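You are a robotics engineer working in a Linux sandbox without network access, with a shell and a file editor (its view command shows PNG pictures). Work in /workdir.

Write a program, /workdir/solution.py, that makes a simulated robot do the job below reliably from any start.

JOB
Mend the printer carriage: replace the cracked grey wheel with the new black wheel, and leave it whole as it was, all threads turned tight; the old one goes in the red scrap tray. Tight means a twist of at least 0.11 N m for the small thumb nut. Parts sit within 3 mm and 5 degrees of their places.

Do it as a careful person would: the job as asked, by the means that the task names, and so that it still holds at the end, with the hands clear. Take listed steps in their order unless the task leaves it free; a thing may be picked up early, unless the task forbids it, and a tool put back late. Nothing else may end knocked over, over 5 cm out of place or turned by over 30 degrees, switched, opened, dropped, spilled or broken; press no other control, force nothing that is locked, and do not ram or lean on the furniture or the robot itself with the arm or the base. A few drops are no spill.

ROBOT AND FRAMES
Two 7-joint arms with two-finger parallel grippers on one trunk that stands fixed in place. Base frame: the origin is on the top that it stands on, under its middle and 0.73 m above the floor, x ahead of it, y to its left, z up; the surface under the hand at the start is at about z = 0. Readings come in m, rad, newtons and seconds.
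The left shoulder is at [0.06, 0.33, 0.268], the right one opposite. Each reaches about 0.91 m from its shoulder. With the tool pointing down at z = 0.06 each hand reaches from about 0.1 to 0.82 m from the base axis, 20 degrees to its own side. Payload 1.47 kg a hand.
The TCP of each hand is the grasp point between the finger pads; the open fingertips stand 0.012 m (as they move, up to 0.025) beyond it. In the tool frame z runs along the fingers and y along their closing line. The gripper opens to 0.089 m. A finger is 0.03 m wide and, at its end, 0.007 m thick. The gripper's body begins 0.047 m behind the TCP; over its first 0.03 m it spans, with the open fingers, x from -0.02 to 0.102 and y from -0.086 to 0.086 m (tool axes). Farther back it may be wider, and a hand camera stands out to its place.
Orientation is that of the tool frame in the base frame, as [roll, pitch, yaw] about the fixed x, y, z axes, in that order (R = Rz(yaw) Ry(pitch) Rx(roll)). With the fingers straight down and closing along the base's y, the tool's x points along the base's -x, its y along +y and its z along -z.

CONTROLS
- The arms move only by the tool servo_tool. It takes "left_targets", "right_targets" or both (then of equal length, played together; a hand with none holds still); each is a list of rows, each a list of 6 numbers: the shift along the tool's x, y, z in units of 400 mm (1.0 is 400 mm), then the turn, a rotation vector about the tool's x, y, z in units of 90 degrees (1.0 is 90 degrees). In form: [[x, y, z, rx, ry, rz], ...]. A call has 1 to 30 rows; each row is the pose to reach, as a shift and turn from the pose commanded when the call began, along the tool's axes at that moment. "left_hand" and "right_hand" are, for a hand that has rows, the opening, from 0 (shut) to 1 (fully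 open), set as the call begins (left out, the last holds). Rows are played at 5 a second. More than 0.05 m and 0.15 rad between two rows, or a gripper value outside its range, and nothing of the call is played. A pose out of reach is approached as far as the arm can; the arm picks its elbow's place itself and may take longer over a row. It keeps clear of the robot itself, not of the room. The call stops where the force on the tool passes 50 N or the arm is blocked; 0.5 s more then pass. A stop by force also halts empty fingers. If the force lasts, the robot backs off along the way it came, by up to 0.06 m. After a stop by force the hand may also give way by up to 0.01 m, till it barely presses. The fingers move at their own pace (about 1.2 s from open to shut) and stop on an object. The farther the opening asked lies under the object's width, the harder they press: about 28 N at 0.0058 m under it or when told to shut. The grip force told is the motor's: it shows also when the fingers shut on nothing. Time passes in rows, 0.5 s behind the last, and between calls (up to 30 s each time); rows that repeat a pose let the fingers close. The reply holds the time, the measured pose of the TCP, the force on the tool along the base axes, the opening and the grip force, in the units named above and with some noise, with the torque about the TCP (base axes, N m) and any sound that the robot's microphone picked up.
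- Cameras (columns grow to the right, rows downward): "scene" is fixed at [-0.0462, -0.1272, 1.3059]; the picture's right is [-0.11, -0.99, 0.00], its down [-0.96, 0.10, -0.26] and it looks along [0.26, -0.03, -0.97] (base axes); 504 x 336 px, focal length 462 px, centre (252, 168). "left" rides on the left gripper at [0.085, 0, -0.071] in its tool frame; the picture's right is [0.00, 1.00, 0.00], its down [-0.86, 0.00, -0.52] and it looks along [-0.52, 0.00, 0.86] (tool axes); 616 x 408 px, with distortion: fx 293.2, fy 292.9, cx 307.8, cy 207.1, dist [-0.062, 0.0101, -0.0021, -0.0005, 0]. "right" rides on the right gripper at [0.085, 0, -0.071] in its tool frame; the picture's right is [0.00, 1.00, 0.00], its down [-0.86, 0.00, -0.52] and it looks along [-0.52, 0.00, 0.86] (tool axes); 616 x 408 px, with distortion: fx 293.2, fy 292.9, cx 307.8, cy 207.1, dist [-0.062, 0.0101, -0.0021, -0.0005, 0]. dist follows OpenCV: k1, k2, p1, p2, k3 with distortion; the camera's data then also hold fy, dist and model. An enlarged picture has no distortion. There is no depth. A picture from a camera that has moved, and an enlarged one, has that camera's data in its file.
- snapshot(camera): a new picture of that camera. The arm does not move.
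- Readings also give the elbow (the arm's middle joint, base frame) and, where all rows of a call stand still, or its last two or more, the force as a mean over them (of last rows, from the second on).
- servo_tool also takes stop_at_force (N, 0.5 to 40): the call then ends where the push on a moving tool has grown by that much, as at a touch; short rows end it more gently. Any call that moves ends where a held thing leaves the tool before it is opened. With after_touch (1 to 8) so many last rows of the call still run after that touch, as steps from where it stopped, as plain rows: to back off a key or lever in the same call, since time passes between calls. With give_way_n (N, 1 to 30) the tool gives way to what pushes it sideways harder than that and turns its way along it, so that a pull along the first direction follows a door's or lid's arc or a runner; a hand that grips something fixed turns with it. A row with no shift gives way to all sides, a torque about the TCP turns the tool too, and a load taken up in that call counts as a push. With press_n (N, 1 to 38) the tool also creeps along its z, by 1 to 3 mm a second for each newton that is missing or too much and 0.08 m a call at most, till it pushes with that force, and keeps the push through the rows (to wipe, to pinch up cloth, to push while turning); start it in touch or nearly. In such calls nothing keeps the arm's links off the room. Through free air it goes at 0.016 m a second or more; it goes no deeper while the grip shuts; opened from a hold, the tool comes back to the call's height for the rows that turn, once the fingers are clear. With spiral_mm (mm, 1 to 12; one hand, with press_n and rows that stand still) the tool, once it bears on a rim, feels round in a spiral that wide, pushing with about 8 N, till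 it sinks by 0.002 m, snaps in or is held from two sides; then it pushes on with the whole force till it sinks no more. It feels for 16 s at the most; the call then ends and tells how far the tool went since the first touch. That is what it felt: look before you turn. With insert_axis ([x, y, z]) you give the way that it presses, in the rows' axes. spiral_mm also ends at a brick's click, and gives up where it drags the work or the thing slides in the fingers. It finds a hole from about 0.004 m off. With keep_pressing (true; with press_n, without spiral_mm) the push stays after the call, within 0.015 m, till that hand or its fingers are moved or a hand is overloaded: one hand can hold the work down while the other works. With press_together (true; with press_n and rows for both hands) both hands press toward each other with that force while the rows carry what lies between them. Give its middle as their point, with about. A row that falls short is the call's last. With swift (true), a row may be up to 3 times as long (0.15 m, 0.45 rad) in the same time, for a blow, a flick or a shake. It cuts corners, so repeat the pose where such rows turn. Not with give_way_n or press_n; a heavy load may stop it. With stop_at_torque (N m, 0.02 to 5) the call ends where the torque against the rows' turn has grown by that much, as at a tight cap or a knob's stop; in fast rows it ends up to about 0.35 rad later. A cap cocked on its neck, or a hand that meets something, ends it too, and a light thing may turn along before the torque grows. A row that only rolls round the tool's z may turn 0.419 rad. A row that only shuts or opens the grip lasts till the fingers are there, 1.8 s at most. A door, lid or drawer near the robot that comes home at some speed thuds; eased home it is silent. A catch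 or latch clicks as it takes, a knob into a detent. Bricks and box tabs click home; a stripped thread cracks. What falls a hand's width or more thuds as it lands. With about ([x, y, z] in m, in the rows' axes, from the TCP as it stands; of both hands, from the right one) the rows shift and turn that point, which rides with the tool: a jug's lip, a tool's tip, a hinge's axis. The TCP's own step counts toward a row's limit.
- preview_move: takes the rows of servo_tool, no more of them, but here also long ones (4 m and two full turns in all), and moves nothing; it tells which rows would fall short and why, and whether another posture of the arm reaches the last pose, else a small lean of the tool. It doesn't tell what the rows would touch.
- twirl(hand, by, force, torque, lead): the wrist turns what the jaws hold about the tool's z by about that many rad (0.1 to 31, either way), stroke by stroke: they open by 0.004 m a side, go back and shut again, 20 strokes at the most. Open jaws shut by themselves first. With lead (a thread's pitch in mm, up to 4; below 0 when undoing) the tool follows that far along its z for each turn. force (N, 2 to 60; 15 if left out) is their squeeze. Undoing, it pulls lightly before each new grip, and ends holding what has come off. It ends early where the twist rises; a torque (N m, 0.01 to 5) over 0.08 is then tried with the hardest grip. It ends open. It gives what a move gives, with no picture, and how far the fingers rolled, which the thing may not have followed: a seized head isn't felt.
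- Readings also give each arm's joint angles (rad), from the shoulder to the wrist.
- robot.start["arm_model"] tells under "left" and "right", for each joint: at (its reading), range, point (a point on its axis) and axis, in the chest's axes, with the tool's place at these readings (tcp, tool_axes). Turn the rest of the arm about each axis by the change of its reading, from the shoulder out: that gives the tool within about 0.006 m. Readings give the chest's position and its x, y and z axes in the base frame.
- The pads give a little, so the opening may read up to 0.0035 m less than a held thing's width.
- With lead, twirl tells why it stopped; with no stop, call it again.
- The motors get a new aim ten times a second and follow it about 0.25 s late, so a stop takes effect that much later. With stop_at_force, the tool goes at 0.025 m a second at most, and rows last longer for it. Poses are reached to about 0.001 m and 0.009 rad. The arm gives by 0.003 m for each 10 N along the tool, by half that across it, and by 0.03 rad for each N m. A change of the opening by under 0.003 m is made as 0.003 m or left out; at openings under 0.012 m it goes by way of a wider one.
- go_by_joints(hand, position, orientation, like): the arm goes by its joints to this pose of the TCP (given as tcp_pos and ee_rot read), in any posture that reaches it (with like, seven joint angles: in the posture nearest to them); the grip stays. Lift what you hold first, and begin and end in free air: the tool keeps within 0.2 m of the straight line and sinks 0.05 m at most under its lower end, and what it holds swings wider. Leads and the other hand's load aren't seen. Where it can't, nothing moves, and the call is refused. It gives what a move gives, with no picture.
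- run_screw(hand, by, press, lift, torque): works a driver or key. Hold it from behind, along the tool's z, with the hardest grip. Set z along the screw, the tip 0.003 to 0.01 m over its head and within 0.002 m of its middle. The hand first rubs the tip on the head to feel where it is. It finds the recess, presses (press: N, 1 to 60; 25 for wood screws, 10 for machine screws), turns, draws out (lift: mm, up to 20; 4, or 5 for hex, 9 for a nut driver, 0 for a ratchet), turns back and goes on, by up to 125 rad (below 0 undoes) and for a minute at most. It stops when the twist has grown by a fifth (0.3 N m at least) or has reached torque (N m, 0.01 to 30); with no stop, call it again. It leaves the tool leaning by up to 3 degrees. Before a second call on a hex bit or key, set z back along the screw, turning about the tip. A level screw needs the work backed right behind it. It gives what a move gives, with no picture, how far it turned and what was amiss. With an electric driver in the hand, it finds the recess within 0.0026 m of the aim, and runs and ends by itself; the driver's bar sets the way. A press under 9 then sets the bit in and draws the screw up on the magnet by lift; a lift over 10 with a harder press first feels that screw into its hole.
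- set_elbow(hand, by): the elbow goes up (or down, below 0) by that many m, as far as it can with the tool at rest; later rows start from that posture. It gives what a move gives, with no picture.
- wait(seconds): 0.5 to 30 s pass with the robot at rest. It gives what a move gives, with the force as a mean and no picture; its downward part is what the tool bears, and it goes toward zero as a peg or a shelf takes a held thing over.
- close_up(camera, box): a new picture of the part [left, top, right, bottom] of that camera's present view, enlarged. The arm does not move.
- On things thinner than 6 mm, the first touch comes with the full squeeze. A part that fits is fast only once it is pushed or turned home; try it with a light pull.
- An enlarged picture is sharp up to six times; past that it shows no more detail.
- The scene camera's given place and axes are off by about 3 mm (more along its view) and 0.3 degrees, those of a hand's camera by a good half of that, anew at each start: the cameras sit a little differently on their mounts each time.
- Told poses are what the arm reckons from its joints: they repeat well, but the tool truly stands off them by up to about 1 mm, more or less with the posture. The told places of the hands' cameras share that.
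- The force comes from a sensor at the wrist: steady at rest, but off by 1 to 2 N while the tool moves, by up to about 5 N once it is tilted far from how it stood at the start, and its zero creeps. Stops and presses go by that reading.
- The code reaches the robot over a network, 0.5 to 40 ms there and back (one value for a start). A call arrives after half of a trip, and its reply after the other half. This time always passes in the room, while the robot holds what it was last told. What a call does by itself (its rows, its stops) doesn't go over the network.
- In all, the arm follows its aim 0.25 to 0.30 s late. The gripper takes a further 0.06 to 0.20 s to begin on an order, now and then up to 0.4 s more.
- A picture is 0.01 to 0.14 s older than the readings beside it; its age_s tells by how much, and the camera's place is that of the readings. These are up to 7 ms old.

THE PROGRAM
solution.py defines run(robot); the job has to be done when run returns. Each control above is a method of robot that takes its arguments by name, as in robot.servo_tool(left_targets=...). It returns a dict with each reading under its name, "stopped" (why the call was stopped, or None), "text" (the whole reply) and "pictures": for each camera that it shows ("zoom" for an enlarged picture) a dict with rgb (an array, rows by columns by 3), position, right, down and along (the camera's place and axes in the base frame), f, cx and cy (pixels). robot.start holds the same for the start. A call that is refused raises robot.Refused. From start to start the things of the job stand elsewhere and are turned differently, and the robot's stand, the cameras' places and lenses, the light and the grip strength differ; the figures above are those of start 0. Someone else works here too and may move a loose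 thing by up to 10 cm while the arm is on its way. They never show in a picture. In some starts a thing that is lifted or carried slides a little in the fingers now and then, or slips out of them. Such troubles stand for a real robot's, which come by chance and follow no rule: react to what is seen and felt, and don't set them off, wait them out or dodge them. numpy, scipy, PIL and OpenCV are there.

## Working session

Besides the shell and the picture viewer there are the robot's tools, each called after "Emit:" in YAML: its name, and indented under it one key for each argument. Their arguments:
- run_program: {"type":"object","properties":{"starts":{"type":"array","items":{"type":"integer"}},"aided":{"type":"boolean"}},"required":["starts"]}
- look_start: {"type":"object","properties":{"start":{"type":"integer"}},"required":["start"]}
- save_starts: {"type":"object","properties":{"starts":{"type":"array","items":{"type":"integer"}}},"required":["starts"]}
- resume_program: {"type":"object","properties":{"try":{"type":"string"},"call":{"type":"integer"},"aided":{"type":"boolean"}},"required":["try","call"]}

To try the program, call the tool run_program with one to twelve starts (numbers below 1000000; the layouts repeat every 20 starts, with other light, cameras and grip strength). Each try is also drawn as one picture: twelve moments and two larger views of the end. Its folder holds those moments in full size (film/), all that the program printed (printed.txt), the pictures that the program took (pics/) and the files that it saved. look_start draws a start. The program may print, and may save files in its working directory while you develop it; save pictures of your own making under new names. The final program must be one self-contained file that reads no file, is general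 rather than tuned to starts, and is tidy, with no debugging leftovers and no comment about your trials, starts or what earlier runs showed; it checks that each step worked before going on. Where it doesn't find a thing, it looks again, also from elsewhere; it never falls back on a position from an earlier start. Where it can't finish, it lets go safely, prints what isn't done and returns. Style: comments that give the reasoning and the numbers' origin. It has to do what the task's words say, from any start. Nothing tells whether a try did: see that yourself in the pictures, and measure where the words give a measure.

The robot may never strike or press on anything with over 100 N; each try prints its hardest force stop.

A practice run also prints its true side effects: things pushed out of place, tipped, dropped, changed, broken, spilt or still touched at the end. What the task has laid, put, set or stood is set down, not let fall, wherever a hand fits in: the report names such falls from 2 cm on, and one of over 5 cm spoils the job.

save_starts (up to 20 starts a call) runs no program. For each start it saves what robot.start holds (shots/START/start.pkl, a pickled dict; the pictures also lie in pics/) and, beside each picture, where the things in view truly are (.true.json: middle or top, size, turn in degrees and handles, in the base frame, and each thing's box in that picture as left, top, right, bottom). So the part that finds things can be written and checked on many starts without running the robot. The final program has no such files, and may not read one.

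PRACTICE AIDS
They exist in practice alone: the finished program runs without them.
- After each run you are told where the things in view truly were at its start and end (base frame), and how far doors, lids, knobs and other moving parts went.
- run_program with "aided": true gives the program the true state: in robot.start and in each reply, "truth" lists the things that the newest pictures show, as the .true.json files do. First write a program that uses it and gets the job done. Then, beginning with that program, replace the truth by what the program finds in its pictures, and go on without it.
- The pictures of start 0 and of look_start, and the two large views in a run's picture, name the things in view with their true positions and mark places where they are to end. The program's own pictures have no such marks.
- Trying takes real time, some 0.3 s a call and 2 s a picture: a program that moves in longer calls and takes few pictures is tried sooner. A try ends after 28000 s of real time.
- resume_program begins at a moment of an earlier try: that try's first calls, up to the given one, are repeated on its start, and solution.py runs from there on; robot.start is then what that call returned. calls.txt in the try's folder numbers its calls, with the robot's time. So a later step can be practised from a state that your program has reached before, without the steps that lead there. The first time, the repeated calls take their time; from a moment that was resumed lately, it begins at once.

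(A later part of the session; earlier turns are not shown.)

View /workdir/runs/042_start301/film.png

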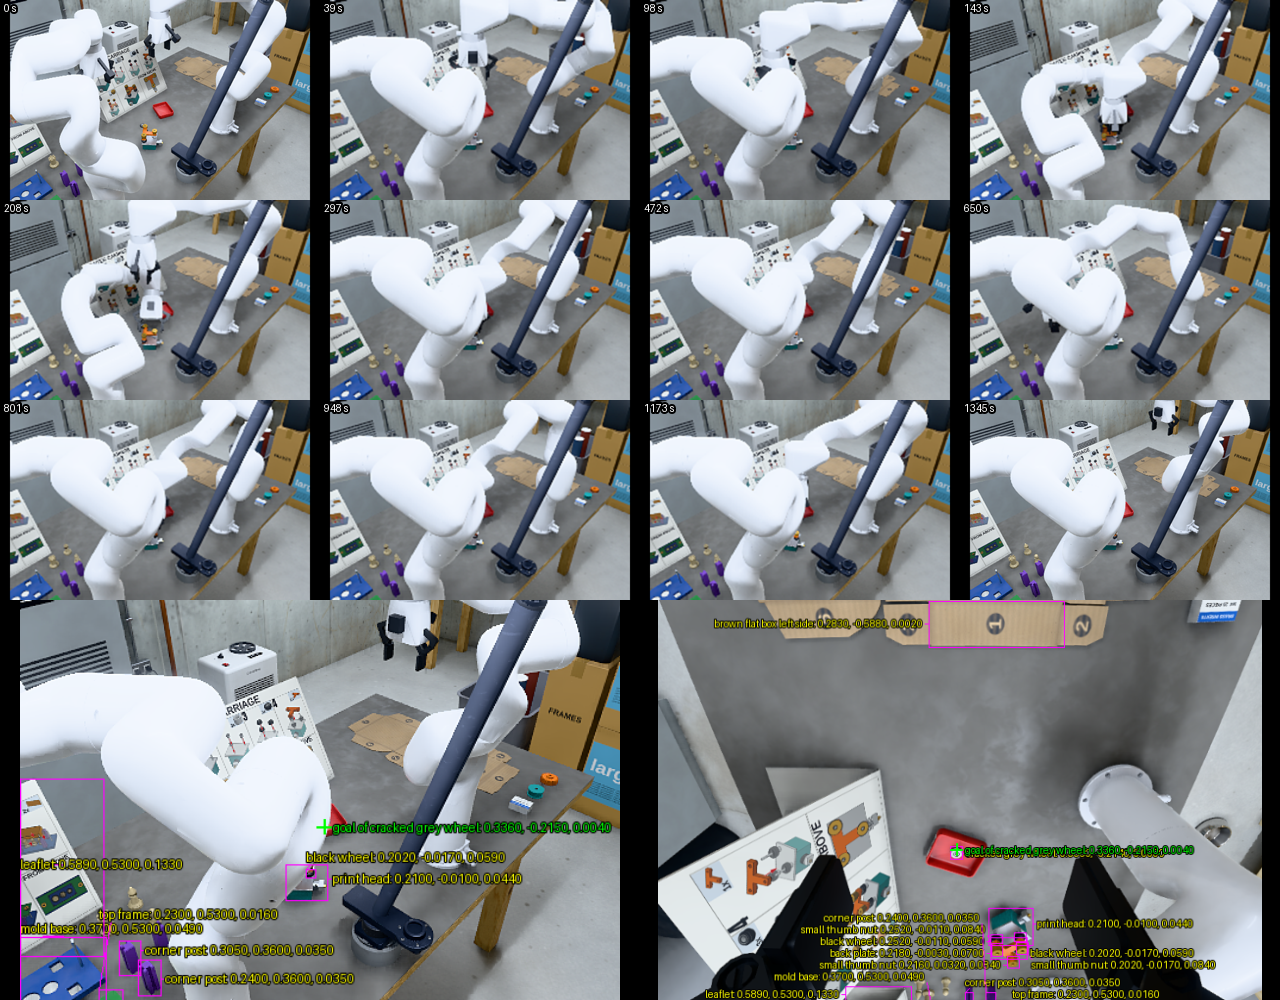

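View /workdir/runs/042_start306/film.png

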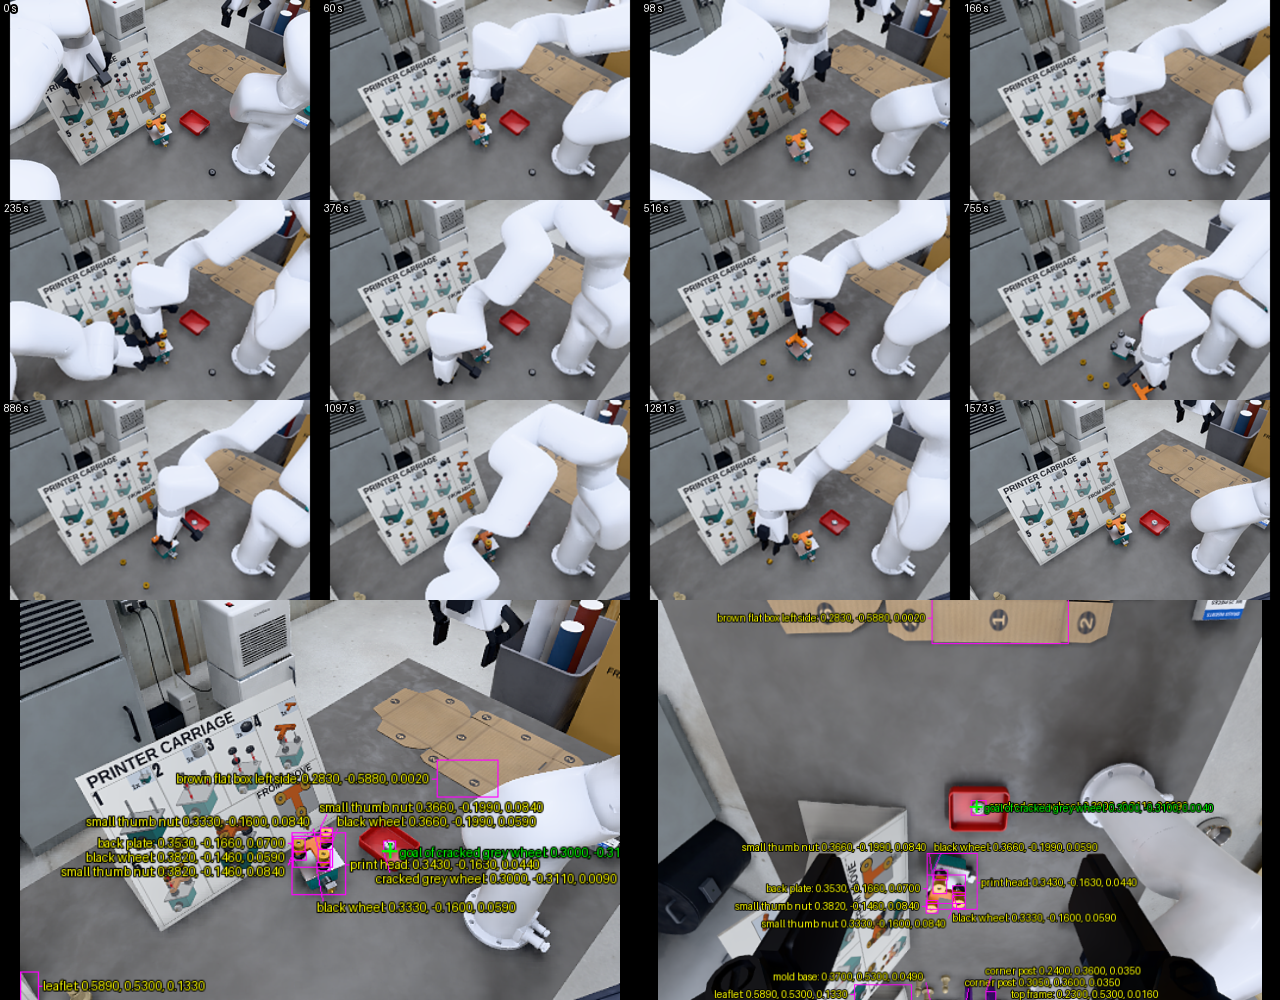

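Emit:
run_program:
  starts: [322,342,362,310,311,312,313,314]
  aided: false

```text
start 322: the program ran to its end; ended at 1201 s after 606 calls; force stops 0; side effects: none; picture: runs/043_start322/film.png
truly, at the start (base frame, m): print head middle [0.552, -0.031, 0.044], turned 169.0 degrees; black wheel middle [0.396, -0.046, 0.005], turned 87.0 degrees; black wheel middle [0.573, -0.068, 0.059], turned 169.0 degrees; black wheel middle [0.518, -0.057, 0.059], turned 169.0 degrees; back plate middle [0.55, -0.041, 0.07], turned 169.0 degrees; small thumb nut middle [0.554, -0.02, 0.084], turned 169.0 degrees; small thumb nut middle [0.573, -0.068, 0.084], turned 169.0 degrees; small thumb nut middle [0.518, -0.057, 0.084], turned 169.0 degrees; cracked grey wheel middle [0.554, -0.02, 0.059], turned 169.0 degrees; red scrap tray top [0.272, 0.004, 0.004], turned -1.0 degrees; leaflet middle [0.369, -0.258, 0.133], turned 176.0 degrees; red scrap tray middle [0.272, 0.004, 0.012], turned -1.0 degrees
truly, at the end (base frame, m): print head middle [0.552, -0.031, 0.044], turned 168.0 degrees; black wheel middle [0.554, -0.021, 0.059], turned 57.0 degrees; black wheel middle [0.573, -0.069, 0.059], turned 168.0 degrees; black wheel middle [0.518, -0.057, 0.059], turned 169.0 degrees; back plate middle [0.55, -0.041, 0.07], turned 169.0 degrees; small thumb nut middle [0.554, -0.021, 0.084], turned 110.0 degrees; small thumb nut middle [0.573, -0.068, 0.084], turned -50.0 degrees; small thumb nut middle [0.518, -0.057, 0.084], turned -9.0 degrees; cracked grey wheel middle [0.272, 0.006, 0.009], turned -121.0 degrees; red scrap tray top [0.272, 0.004, 0.004], turned -1.0 degrees; leaflet middle [0.369, -0.258, 0.133], turned 176.0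 degrees
truly, parts that move: brown flat box left side turns from 90 (shut) to 0 (open) degrees: 0 at the start, 0 to 0 on the way, 0 at the end; brown flat box left back ear turns from 90 (shut) to 0 (open) degrees: 0 at the start, 0 to 0 on the way, 0 at the end; brown flat box left front ear turns from 90 (shut) to 0 (open) degrees: -0 at the start, -0 to -0 on the way, -0 at the end; brown flat box left lid wing turns from 90 (shut) to 0 (open) degrees: 0 at the start, 0 to 0 on the way, 0 at the end
The new wheel is on, the nuts are tight, and the old wheel is in the tray.

start 342: the simulator could not run this start; take another

start 362: the program ran to its end; ended at 1313 s after 681 calls; force stops 0; side effects: none; picture: runs/043_start362/film.png
truly, at the start (base frame, m): print head middle [0.552, -0.031, 0.044], turned 169.0 degrees; black wheel middle [0.396, -0.046, 0.005], turned 87.0 degrees; black wheel middle [0.573, -0.068, 0.059], turned 169.0 degrees; black wheel middle [0.518, -0.057, 0.059], turned 169.0 degrees; back plate middle [0.55, -0.041, 0.07], turned 169.0 degrees; small thumb nut middle [0.554, -0.02, 0.084], turned 169.0 degrees; small thumb nut middle [0.573, -0.068, 0.084], turned 169.0 degrees; small thumb nut middle [0.518, -0.057, 0.084], turned 169.0 degrees; cracked grey wheel middle [0.554, -0.02, 0.059], turned 169.0 degrees; red scrap tray top [0.272, 0.004, 0.004], turned -1.0 degrees; leaflet middle [0.368, -0.258, 0.133], turned 176.0 degrees; red scrap tray middle [0.272, 0.004, 0.012], turned -1.0 degrees
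truly, at the end (base frame, m): print head middle [0.552, -0.027, 0.044], turned 168.0 degrees; black wheel middle [0.554, -0.017, 0.059], turned 58.0 degrees; black wheel middle [0.573, -0.064, 0.059], turned 169.0 degrees; black wheel middle [0.518, -0.053, 0.059], turned 169.0 degrees; back plate middle [0.549, -0.038, 0.07], turned 169.0 degrees; small thumb nut middle [0.554, -0.017, 0.084], turned -111.0 degrees; small thumb nut middle [0.573, -0.064, 0.084], turned -163.0 degrees; small thumb nut middle [0.518, -0.053, 0.084], turned 81.0 degrees; cracked grey wheel middle [0.271, 0.003, 0.009], turned -44.0 degrees; red scrap tray top [0.272, 0.004, 0.004], turned -1.0 degrees; leaflet middle [0.368, -0.258, 0.133], turned 176.0 degrees
truly, parts that move: brown flat box left side turns from 90 (shut) to 0 (open) degrees: 0 at the start, 0 to 0 on the way, 0 at the end; brown flat box left back ear turns from 90 (shut) to 0 (open) degrees: 0 at the start, 0 to 0 on the way, 0 at the end; brown flat box left front ear turns from 90 (shut) to 0 (open) degrees: -0 at the start, -0 to -0 on the way, -0 at the end; brown flat box left lid wing turns from 90 (shut) to 0 (open) degrees: 0 at the start, 0 to 0 on the way, 0 at the end
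Mishap: the grey wheel slipped out of the fingers.
Mishap: the thumb nut 1 isn't down on its seat.
The new wheel is on, the nuts are tight, and the old wheel is in the tray.

start 310: the program ran to its end; ended at 1264 s after 629 calls; force stops 0; side effects: none; picture: runs/043_start310/film.png
truly, at the start (base frame, m): print head middle [0.204, -0.25, 0.044], turned -171.0 degrees; black wheel middle [0.153, 0.046, 0.005], turned 164.0 degrees; back plate middle [0.206, -0.261, 0.07], turned -171.0 degrees; small thumb nut middle [0.203, -0.24, 0.084], turned -171.0 degrees; small thumb nut middle [0.237, -0.278, 0.084], turned -171.0 degrees; small thumb nut middle [0.182, -0.286, 0.084], turned -171.0 degrees; cracked grey wheel middle [0.203, -0.24, 0.059], turned -171.0 degrees; red scrap tray top [0.237, -0.093, 0.004], turned -67.0 degrees; leaflet middle [0.511, -0.258, 0.133], turned -102.0 degrees; red scrap tray middle [0.237, -0.093, 0.012], turned -67.0 degrees; brown flat box left back ear middle [0.345, -0.638, 0.002], turned to 0.0 degrees (shut 90.0, open 0.0); brown flat box left lid wing middle [0.456, -0.648, 0.002], turned to 0.0 degrees (shut 90.0, open 0.0); resin bishop middle [0.395, 0.22, 0.028], turned 180.0 degrees; resin pawn middle [0.32, 0.22, 0.022], turned 180.0 degrees; brown flat box left side middle [0.233, -0.638, 0.002], turned to 0.0 degrees (shut 90.0, open 0.0); corner post middle [0.255, 0.245, 0.035], turned -90.0 degrees
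truly, at the end (base frame, m): print head middle [0.203, -0.248, 0.044], turned -172.0 degrees; black wheel middle [0.202, -0.237, 0.059], turned 106.0 degrees; black wheel middle [0.236, -0.275, 0.059], turned -171.0 degrees; black wheel middle [0.181, -0.283, 0.059], turned -172.0 degrees; back plate middle [0.205, -0.258, 0.07], turned -172.0 degrees; small thumb nut middle [0.202, -0.237, 0.084], turned 68.0 degrees; small thumb nut middle [0.236, -0.276, 0.084], turned 71.0 degrees; small thumb nut middle [0.18, -0.284, 0.084], turned 56.0 degrees; cracked grey wheel middle [0.236, -0.095, 0.009], turned -97.0 degrees; red scrap tray top [0.237, -0.093, 0.004], turned -67.0 degrees; leaflet middle [0.539, 0.48, 0.133], turned -90.0 degrees; mold base middle [0.32, 0.48, 0.049], turned -90.0 degrees; top frame middle [0.18, 0.48, 0.016], turned -90.0 degrees; corner post middle [0.255, 0.31, 0.035], turned 0.0 degrees; brown flat box left back ear middle [0.345, -0.638, 0.002], turned to 0.0 degrees (shut 90.0, open 0.0); resin rook middle [0.375, 0.295, 0.025], turned 180.0 degrees
truly, parts that move: brown flat box left back ear turns from 90 (shut) to 0 (open) degrees: 0 at the start, 0 to 0 on the way, 0 at the end; brown flat box left lid wing turns from 90 (shut) to 0 (open) degrees: 0 at the start, 0 to 0 on the way, 0 at the end; brown flat box left side turns from 90 (shut) to 0 (open) degrees: 0 at the start, 0 to 0 on the way, 0 at the end; brown flat box back wall turns from 90 (shut) to 0 (open) degrees: -0 at the start, -0 to -0 on the way, -0 at the end; brown flat box lid turns from 90 (shut) to 0 (open) degrees: 0 at the start, 0 to 0 on the way, 0 at the end; brown flat box left front ear turns from 90 (shut) to 0 (open) degrees: -0 at the start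, -0 to -0 on the way, -0 at the end
The new wheel is on, the nuts are tight, and the old wheel is in the tray.

start 311: the program ran to its end; ended at 1265 s after 643 calls; force stops 0; side effects: none; picture: runs/043_start311/film.png
truly, at the start (base frame, m): print head middle [0.158, 0.003, 0.044], turned -90.0 degrees; black wheel middle [0.27, -0.062, 0.005], turned -33.0 degrees; black wheel middle [0.19, 0.031, 0.059], turned -90.0 degrees; black wheel middle [0.19, -0.025, 0.059], turned -90.0 degrees; back plate middle [0.168, 0.003, 0.07], turned -90.0 degrees; small thumb nut middle [0.147, 0.003, 0.084], turned -90.0 degrees; small thumb nut middle [0.19, 0.031, 0.084], turned -90.0 degrees; small thumb nut middle [0.19, -0.025, 0.084], turned -90.0 degrees; cracked grey wheel middle [0.147, 0.003, 0.059], turned -90.0 degrees; red scrap tray top [0.26, -0.145, 0.004], turned -93.0 degrees; leaflet middle [0.524, -0.094, 0.133], turned -86.0 degrees; red scrap tray middle [0.26, -0.145, 0.012], turned -93.0 degrees; resin pawn middle [0.37, 0.27, 0.022], turned 180.0 degrees; corner post middle [0.305, 0.295, 0.035], turned -90.0 degrees; resin bishop middle [0.445, 0.27, 0.028], turned 180.0 degrees; corner post middle [0.24, 0.295, 0.035], turned -90.0 degrees
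truly, at the end (base frame, m): print head middle [0.157, 0.003, 0.044], turned -90.0 degrees; spacer middle [0.146, 0.003, 0.05], turned -91.0 degrees; black wheel middle [0.146, 0.003, 0.059], turned -50.0 degrees; spacer middle [0.19, 0.031, 0.05], turned -90.0 degrees; black wheel middle [0.19, 0.031, 0.059], turned -90.0 degrees; black wheel middle [0.189, -0.025, 0.059], turned -87.0 degrees; back plate middle [0.168, 0.002, 0.07], turned -90.0 degrees; small thumb nut middle [0.146, 0.003, 0.084], turned 3.0 degrees; small thumb nut middle [0.189, 0.031, 0.084], turned 168.0 degrees; small thumb nut middle [0.189, -0.025, 0.084], turned -171.0 degrees; cracked grey wheel middle [0.259, -0.145, 0.009], turned -86.0 degrees; red scrap tray top [0.26, -0.145, 0.004], turned -93.0 degrees; mold base middle [0.37, 0.53, 0.049], turned -90.0 degrees; top frame middle [0.23, 0.53, 0.016], turned -90.0 degrees; corner post middle [0.24, 0.36, 0.035], turned 90.0 degrees; brown flat box left side middle [0.283, -0.588, 0.002], turned to 0.0 degrees (shut 90.0, open 0.0)
truly, parts that move: brown flat box left side turns from 90 (shut) to 0 (open) degrees: 0 at the start, 0 to 0 on the way, 0 at the end; brown flat box left back ear turns from 90 (shut) to 0 (open) degrees: 0 at the start, 0 to 0 on the way, 0 at the end; brown flat box left front ear turns from 90 (shut) to 0 (open) degrees: -0 at the start, -0 to -0 on the way, -0 at the end; brown flat box left lid wing turns from 90 (shut) to 0 (open) degrees: 0 at the start, 0 to 0 on the way, 0 at the end
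The new wheel is on, the nuts are tight, and the old wheel is in the tray.

start 312: the program ran to its end; ended at 1271 s after 649 calls; force stops 0; side effects: none; picture: runs/043_start312/film.png
truly, at the start (base frame, m): print head middle [0.377, -0.087, 0.044], turned -57.0 degrees; black wheel middle [0.21, -0.248, 0.005], turned -174.0 degrees; black wheel middle [0.389, -0.046, 0.059], turned -57.0 degrees; black wheel middle [0.419, -0.093, 0.059], turned -57.0 degrees; back plate middle [0.386, -0.081, 0.07], turned -57.0 degrees; small thumb nut middle [0.368, -0.093, 0.084], turned -57.0 degrees; small thumb nut middle [0.389, -0.046, 0.084], turned -57.0 degrees; small thumb nut middle [0.419, -0.093, 0.084], turned -57.0 degrees; cracked grey wheel middle [0.368, -0.093, 0.059], turned -57.0 degrees; red scrap tray top [0.31, -0.269, 0.004], turned 146.0 degrees; resin bishop middle [0.445, 0.17, 0.028], turned 180.0 degrees; red scrap tray middle [0.31, -0.269, 0.012], turned 146.0 degrees; leaflet middle [0.582, -0.363, 0.133], turned -83.0 degrees; resin pawn middle [0.37, 0.17, 0.022], turned 180.0 degrees; resin rook middle [0.425, 0.245, 0.025], turned 180.0 degrees
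truly, at the end (base frame, m): print head middle [0.378, -0.088, 0.044], turned -57.0 degrees; black wheel middle [0.369, -0.094, 0.059], turned 149.0 degrees; black wheel middle [0.389, -0.048, 0.059], turned -58.0 degrees; black wheel middle [0.42, -0.095, 0.059], turned -56.0 degrees; back plate middle [0.387, -0.083, 0.07], turned -57.0 degrees; small thumb nut middle [0.368, -0.094, 0.084], turned 137.0 degrees; small thumb nut middle [0.389, -0.047, 0.084], turned 111.0 degrees; small thumb nut middle [0.42, -0.094, 0.084], turned 137.0 degrees; cracked grey wheel middle [0.312, -0.27, 0.009], turned -55.0 degrees; red scrap tray top [0.31, -0.269, 0.004], turned 146.0 degrees; mold base middle [0.37, 0.43, 0.049], turned -90.0 degrees; top frame middle [0.23, 0.43, 0.016], turned -90.0 degrees; leaflet middle [0.589, 0.43, 0.133], turned -90.0 degrees; leaflet middle [0.582, -0.363, 0.133], turned -83.0 degrees; corner post middle [0.305, 0.26, 0.035], turned 0.0 degrees; corner post middle [0.24, 0.26, 0.035], turned 90.0 degrees
truly, parts that move: brown flat box left side turns from 90 (shut) to 0 (open) degrees: 0 at the start, 0 to 0 on the way, 0 at the end; brown flat box left back ear turns from 90 (shut) to 0 (open) degrees: 0 at the start, 0 to 0 on the way, 0 at the end; brown flat box left front ear turns from 90 (shut) to 0 (open) degrees: -0 at the start, -0 to -0 on the way, -0 at the end; brown flat box left lid wing turns from 90 (shut) to 0 (open) degrees: 0 at the start, 0 to 0 on the way, 0 at the end
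Mishap: the fingers didn't shut on the thumb nut 3.
The new wheel is on, the nuts are tight, and the old wheel is in the tray.

start 313: the program ran to its end; ended at 1275 s after 661 calls; force stops 0; side effects: none; picture: runs/043_start313/film.png
truly, at the start (base frame, m): print head middle [0.226, -0.066, 0.044], turned -46.0 degrees; black wheel middle [0.225, -0.365, 0.005], turned 159.0 degrees; black wheel middle [0.229, -0.024, 0.059], turned -46.0 degrees; back plate middle [0.233, -0.059, 0.07], turned -46.0 degrees; small thumb nut middle [0.218, -0.074, 0.084], turned -46.0 degrees; small thumb nut middle [0.229, -0.024, 0.084], turned -46.0 degrees; small thumb nut middle [0.268, -0.064, 0.084], turned -46.0 degrees; cracked grey wheel middle [0.218, -0.074, 0.059], turned -46.0 degrees; red scrap tray top [0.306, -0.24, 0.004], turned -9.0 degrees; leaflet middle [0.51, -0.3, 0.133], turned -77.0 degrees; resin bishop middle [0.395, 0.17, 0.028], turned -180.0 degrees; red scrap tray middle [0.306, -0.24, 0.012], turned -9.0 degrees; resin pawn middle [0.32, 0.17, 0.022], turned -180.0 degrees; resin rook middle [0.375, 0.245, 0.025], turned -180.0 degrees; corner post middle [0.255, 0.195, 0.035], turned -90.0 degrees; brown flat box left back ear middle [0.345, -0.688, 0.002], turned to 0.0 degrees (shut 90.0, open 0.0)
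truly, at the end (base frame, m): print head middle [0.226, -0.065, 0.044], turned -46.0 degrees; black wheel middle [0.218, -0.073, 0.059], turned 136.0 degrees; black wheel middle [0.23, -0.023, 0.059], turned -46.0 degrees; black wheel middle [0.268, -0.062, 0.059], turned -46.0 degrees; back plate middle [0.234, -0.058, 0.07], turned -46.0 degrees; small thumb nut middle [0.218, -0.072, 0.084], turned 136.0 degrees; small thumb nut middle [0.229, -0.022, 0.084], turned 102.0 degrees; small thumb nut middle [0.268, -0.062, 0.084], turned -165.0 degrees; cracked grey wheel middle [0.306, -0.241, 0.009], turned 6.0 degrees; red scrap tray top [0.306, -0.24, 0.004], turned -9.0 degrees; leaflet middle [0.539, 0.43, 0.133], turned -90.0 degrees; mold base middle [0.32, 0.43, 0.049], turned -90.0 degrees; leaflet middle [0.51, -0.3, 0.133], turned -77.0 degrees; top frame middle [0.18, 0.43, 0.016], turned -90.0 degrees; corner post middle [0.255, 0.26, 0.035], turned 0.0 degrees; brown flat box left back ear middle [0.345, -0.688, 0.002], turned to 0.0 degrees (shut 90.0, open 0.0)
truly, parts that move: brown flat box left back ear turns from 90 (shut) to 0 (open) degrees: 0 at the start, 0 to 0 on the way, 0 at the end; brown flat box left lid wing turns from 90 (shut) to 0 (open) degrees: 0 at the start, 0 to 0 on the way, 0 at the end; brown flat box left side turns from 90 (shut) to 0 (open) degrees: 0 at the start, 0 to 0 on the way, 0 at the end
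The new wheel is on, the nuts are tight, and the old wheel is in the tray.

start 314: the program ran to its end; ended at 1222 s after 608 calls; force stops 0; side effects: none; picture: runs/043_start314/film.png
truly, at the start (base frame, m): print head middle [0.135, -0.117, 0.044], turned -90.0 degrees; black wheel middle [0.331, -0.233, 0.005], turned 70.0 degrees; black wheel middle [0.167, -0.089, 0.059], turned -90.0 degrees; black wheel middle [0.167, -0.145, 0.059], turned -90.0 degrees; back plate middle [0.146, -0.117, 0.07], turned -90.0 degrees; small thumb nut middle [0.124, -0.117, 0.084], turned -90.0 degrees; small thumb nut middle [0.167, -0.089, 0.084], turned -90.0 degrees; small thumb nut middle [0.167, -0.145, 0.084], turned -90.0 degrees; cracked grey wheel middle [0.124, -0.117, 0.059], turned -90.0 degrees; red scrap tray top [0.369, -0.141, 0.004], turned -97.0 degrees; leaflet middle [0.559, -0.252, 0.133], turned -94.0 degrees; red scrap tray middle [0.369, -0.141, 0.012], turned -97.0 degrees; brown flat box left back ear middle [0.395, -0.688, 0.002], turned to 0.0 degrees (shut 90.0, open 0.0); resin bishop middle [0.445, 0.17, 0.028], turned 180.0 degrees; resin pawn middle [0.37, 0.17, 0.022], turned 180.0 degrees; brown flat box left side middle [0.283, -0.688, 0.002], turned to 0.0 degrees (shut 90.0, open 0.0)
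truly, at the end (base frame, m): print head middle [0.137, -0.114, 0.044], turned -90.0 degrees; black wheel middle [0.126, -0.114, 0.059], turned 97.0 degrees; black wheel middle [0.169, -0.086, 0.059], turned -92.0 degrees; black wheel middle [0.169, -0.142, 0.059], turned -90.0 degrees; back plate middle [0.147, -0.114, 0.07], turned -90.0 degrees; small thumb nut middle [0.126, -0.114, 0.084], turned 92.0 degrees; small thumb nut middle [0.169, -0.086, 0.084], turned 138.0 degrees; small thumb nut middle [0.169, -0.142, 0.084], turned -2.0 degrees; cracked grey wheel middle [0.368, -0.14, 0.009], turned -102.0 degrees; red scrap tray top [0.369, -0.141, 0.004], turned -97.0 degrees; mold base middle [0.37, 0.43, 0.049], turned -90.0 degrees; top frame middle [0.23, 0.43, 0.016], turned -90.0 degrees; leaflet middle [0.589, 0.43, 0.133], turned -90.0 degrees; corner post middle [0.305, 0.26, 0.035], turned 0.0 degrees; corner post middle [0.24, 0.26, 0.035], turned 90.0 degrees; brown flat box left side middle [0.283, -0.688, 0.002], turned to 0.0 degrees (shut 90.0, open 0.0)
truly, parts that move: brown flat box left back ear turns from 90 (shut) to 0 (open) degrees: 0 at the start, 0 to 0 on the way, 0 at the end; brown flat box left side turns from 90 (shut) to 0 (open) degrees: 0 at the start, 0 to 0 on the way, 0 at the end; brown flat box left lid wing turns from 90 (shut) to 0 (open) degrees: 0 at the start, 0 to 0 on the way, 0 at the end; brown flat box back wall turns from 90 (shut) to 0 (open) degrees: -0 at the start, -0 to -0 on the way, -0 at the end; brown flat box left front ear turns from 90 (shut) to 0 (open) degrees: -0 at the start, -0 to -0 on the way, -0 at the end
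The new wheel is on, the nuts are tight, and the old wheel is in the tray.
```

View /workdir/runs/043_start362/film.png

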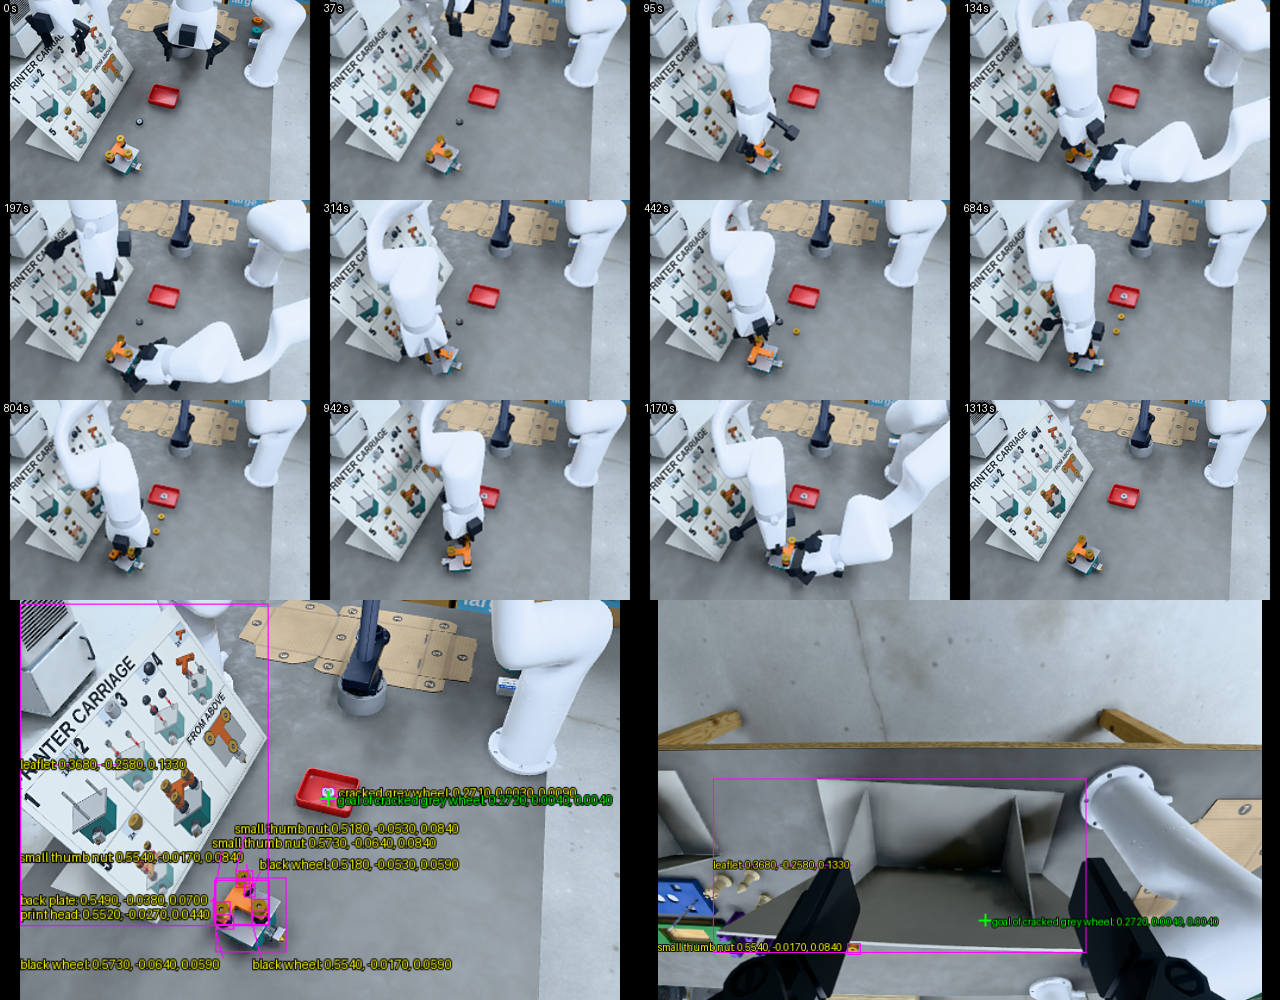

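```bash
cd /workdir; cmp solution.py runs/043_start362/solution.py && cmp solution.py runs/042_start300/solution.py && echo "same file as tested"; grep -nEi "truth|open\(|pickle|debug|TODO|trial|start [0-9]|earlier run|imwrite|\.save\(" solution.py; grep -n "print(" solution.py; grep -nE "^(import|from) " solution.py; cat runs/04[23]_*/printed.txt | sort | uniq -c
```

```text
same file as tested
2348:                print(f"Mishap: {trouble}.")
2359:                print(f"While clearing away: {trouble}.")
2369:            print("Not done: " + "; ".join(purpose for purpose, _ in steps[done:]) + ".")
2372:        print("The new wheel is on, the nuts are tight, and the old wheel is in the tray.")
15:import functools
16:import itertools
17:from types import SimpleNamespace
19:import cv2
20:import numpy as np
21:from scipy import ndimage
22:from scipy.optimize import least_squares
23:from scipy.sparse.csgraph import connected_components
24:from scipy.spatial import cKDTree
25:from scipy.spatial.distance import cdist
26:from scipy.spatial.transform import Rotation
      1 Mishap: neither hand gets at the back plate.
      1 Mishap: the fingers didn't shut on the back plate.
      1 Mishap: the fingers didn't shut on the black wheel.
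      1 Mishap: the fingers didn't shut on the thumb nut 2.
      1 Mishap: the fingers didn't shut on the thumb nut 3.
      1 Mishap: the grey wheel slipped out of the fingers.
      1 Mishap: the thumb nut 1 isn't down on its seat.
      2 Mishap: the thumb nut 3 slipped out of the fingers.
     16 The new wheel is on, the nuts are tight, and the old wheel is in the tray.
```

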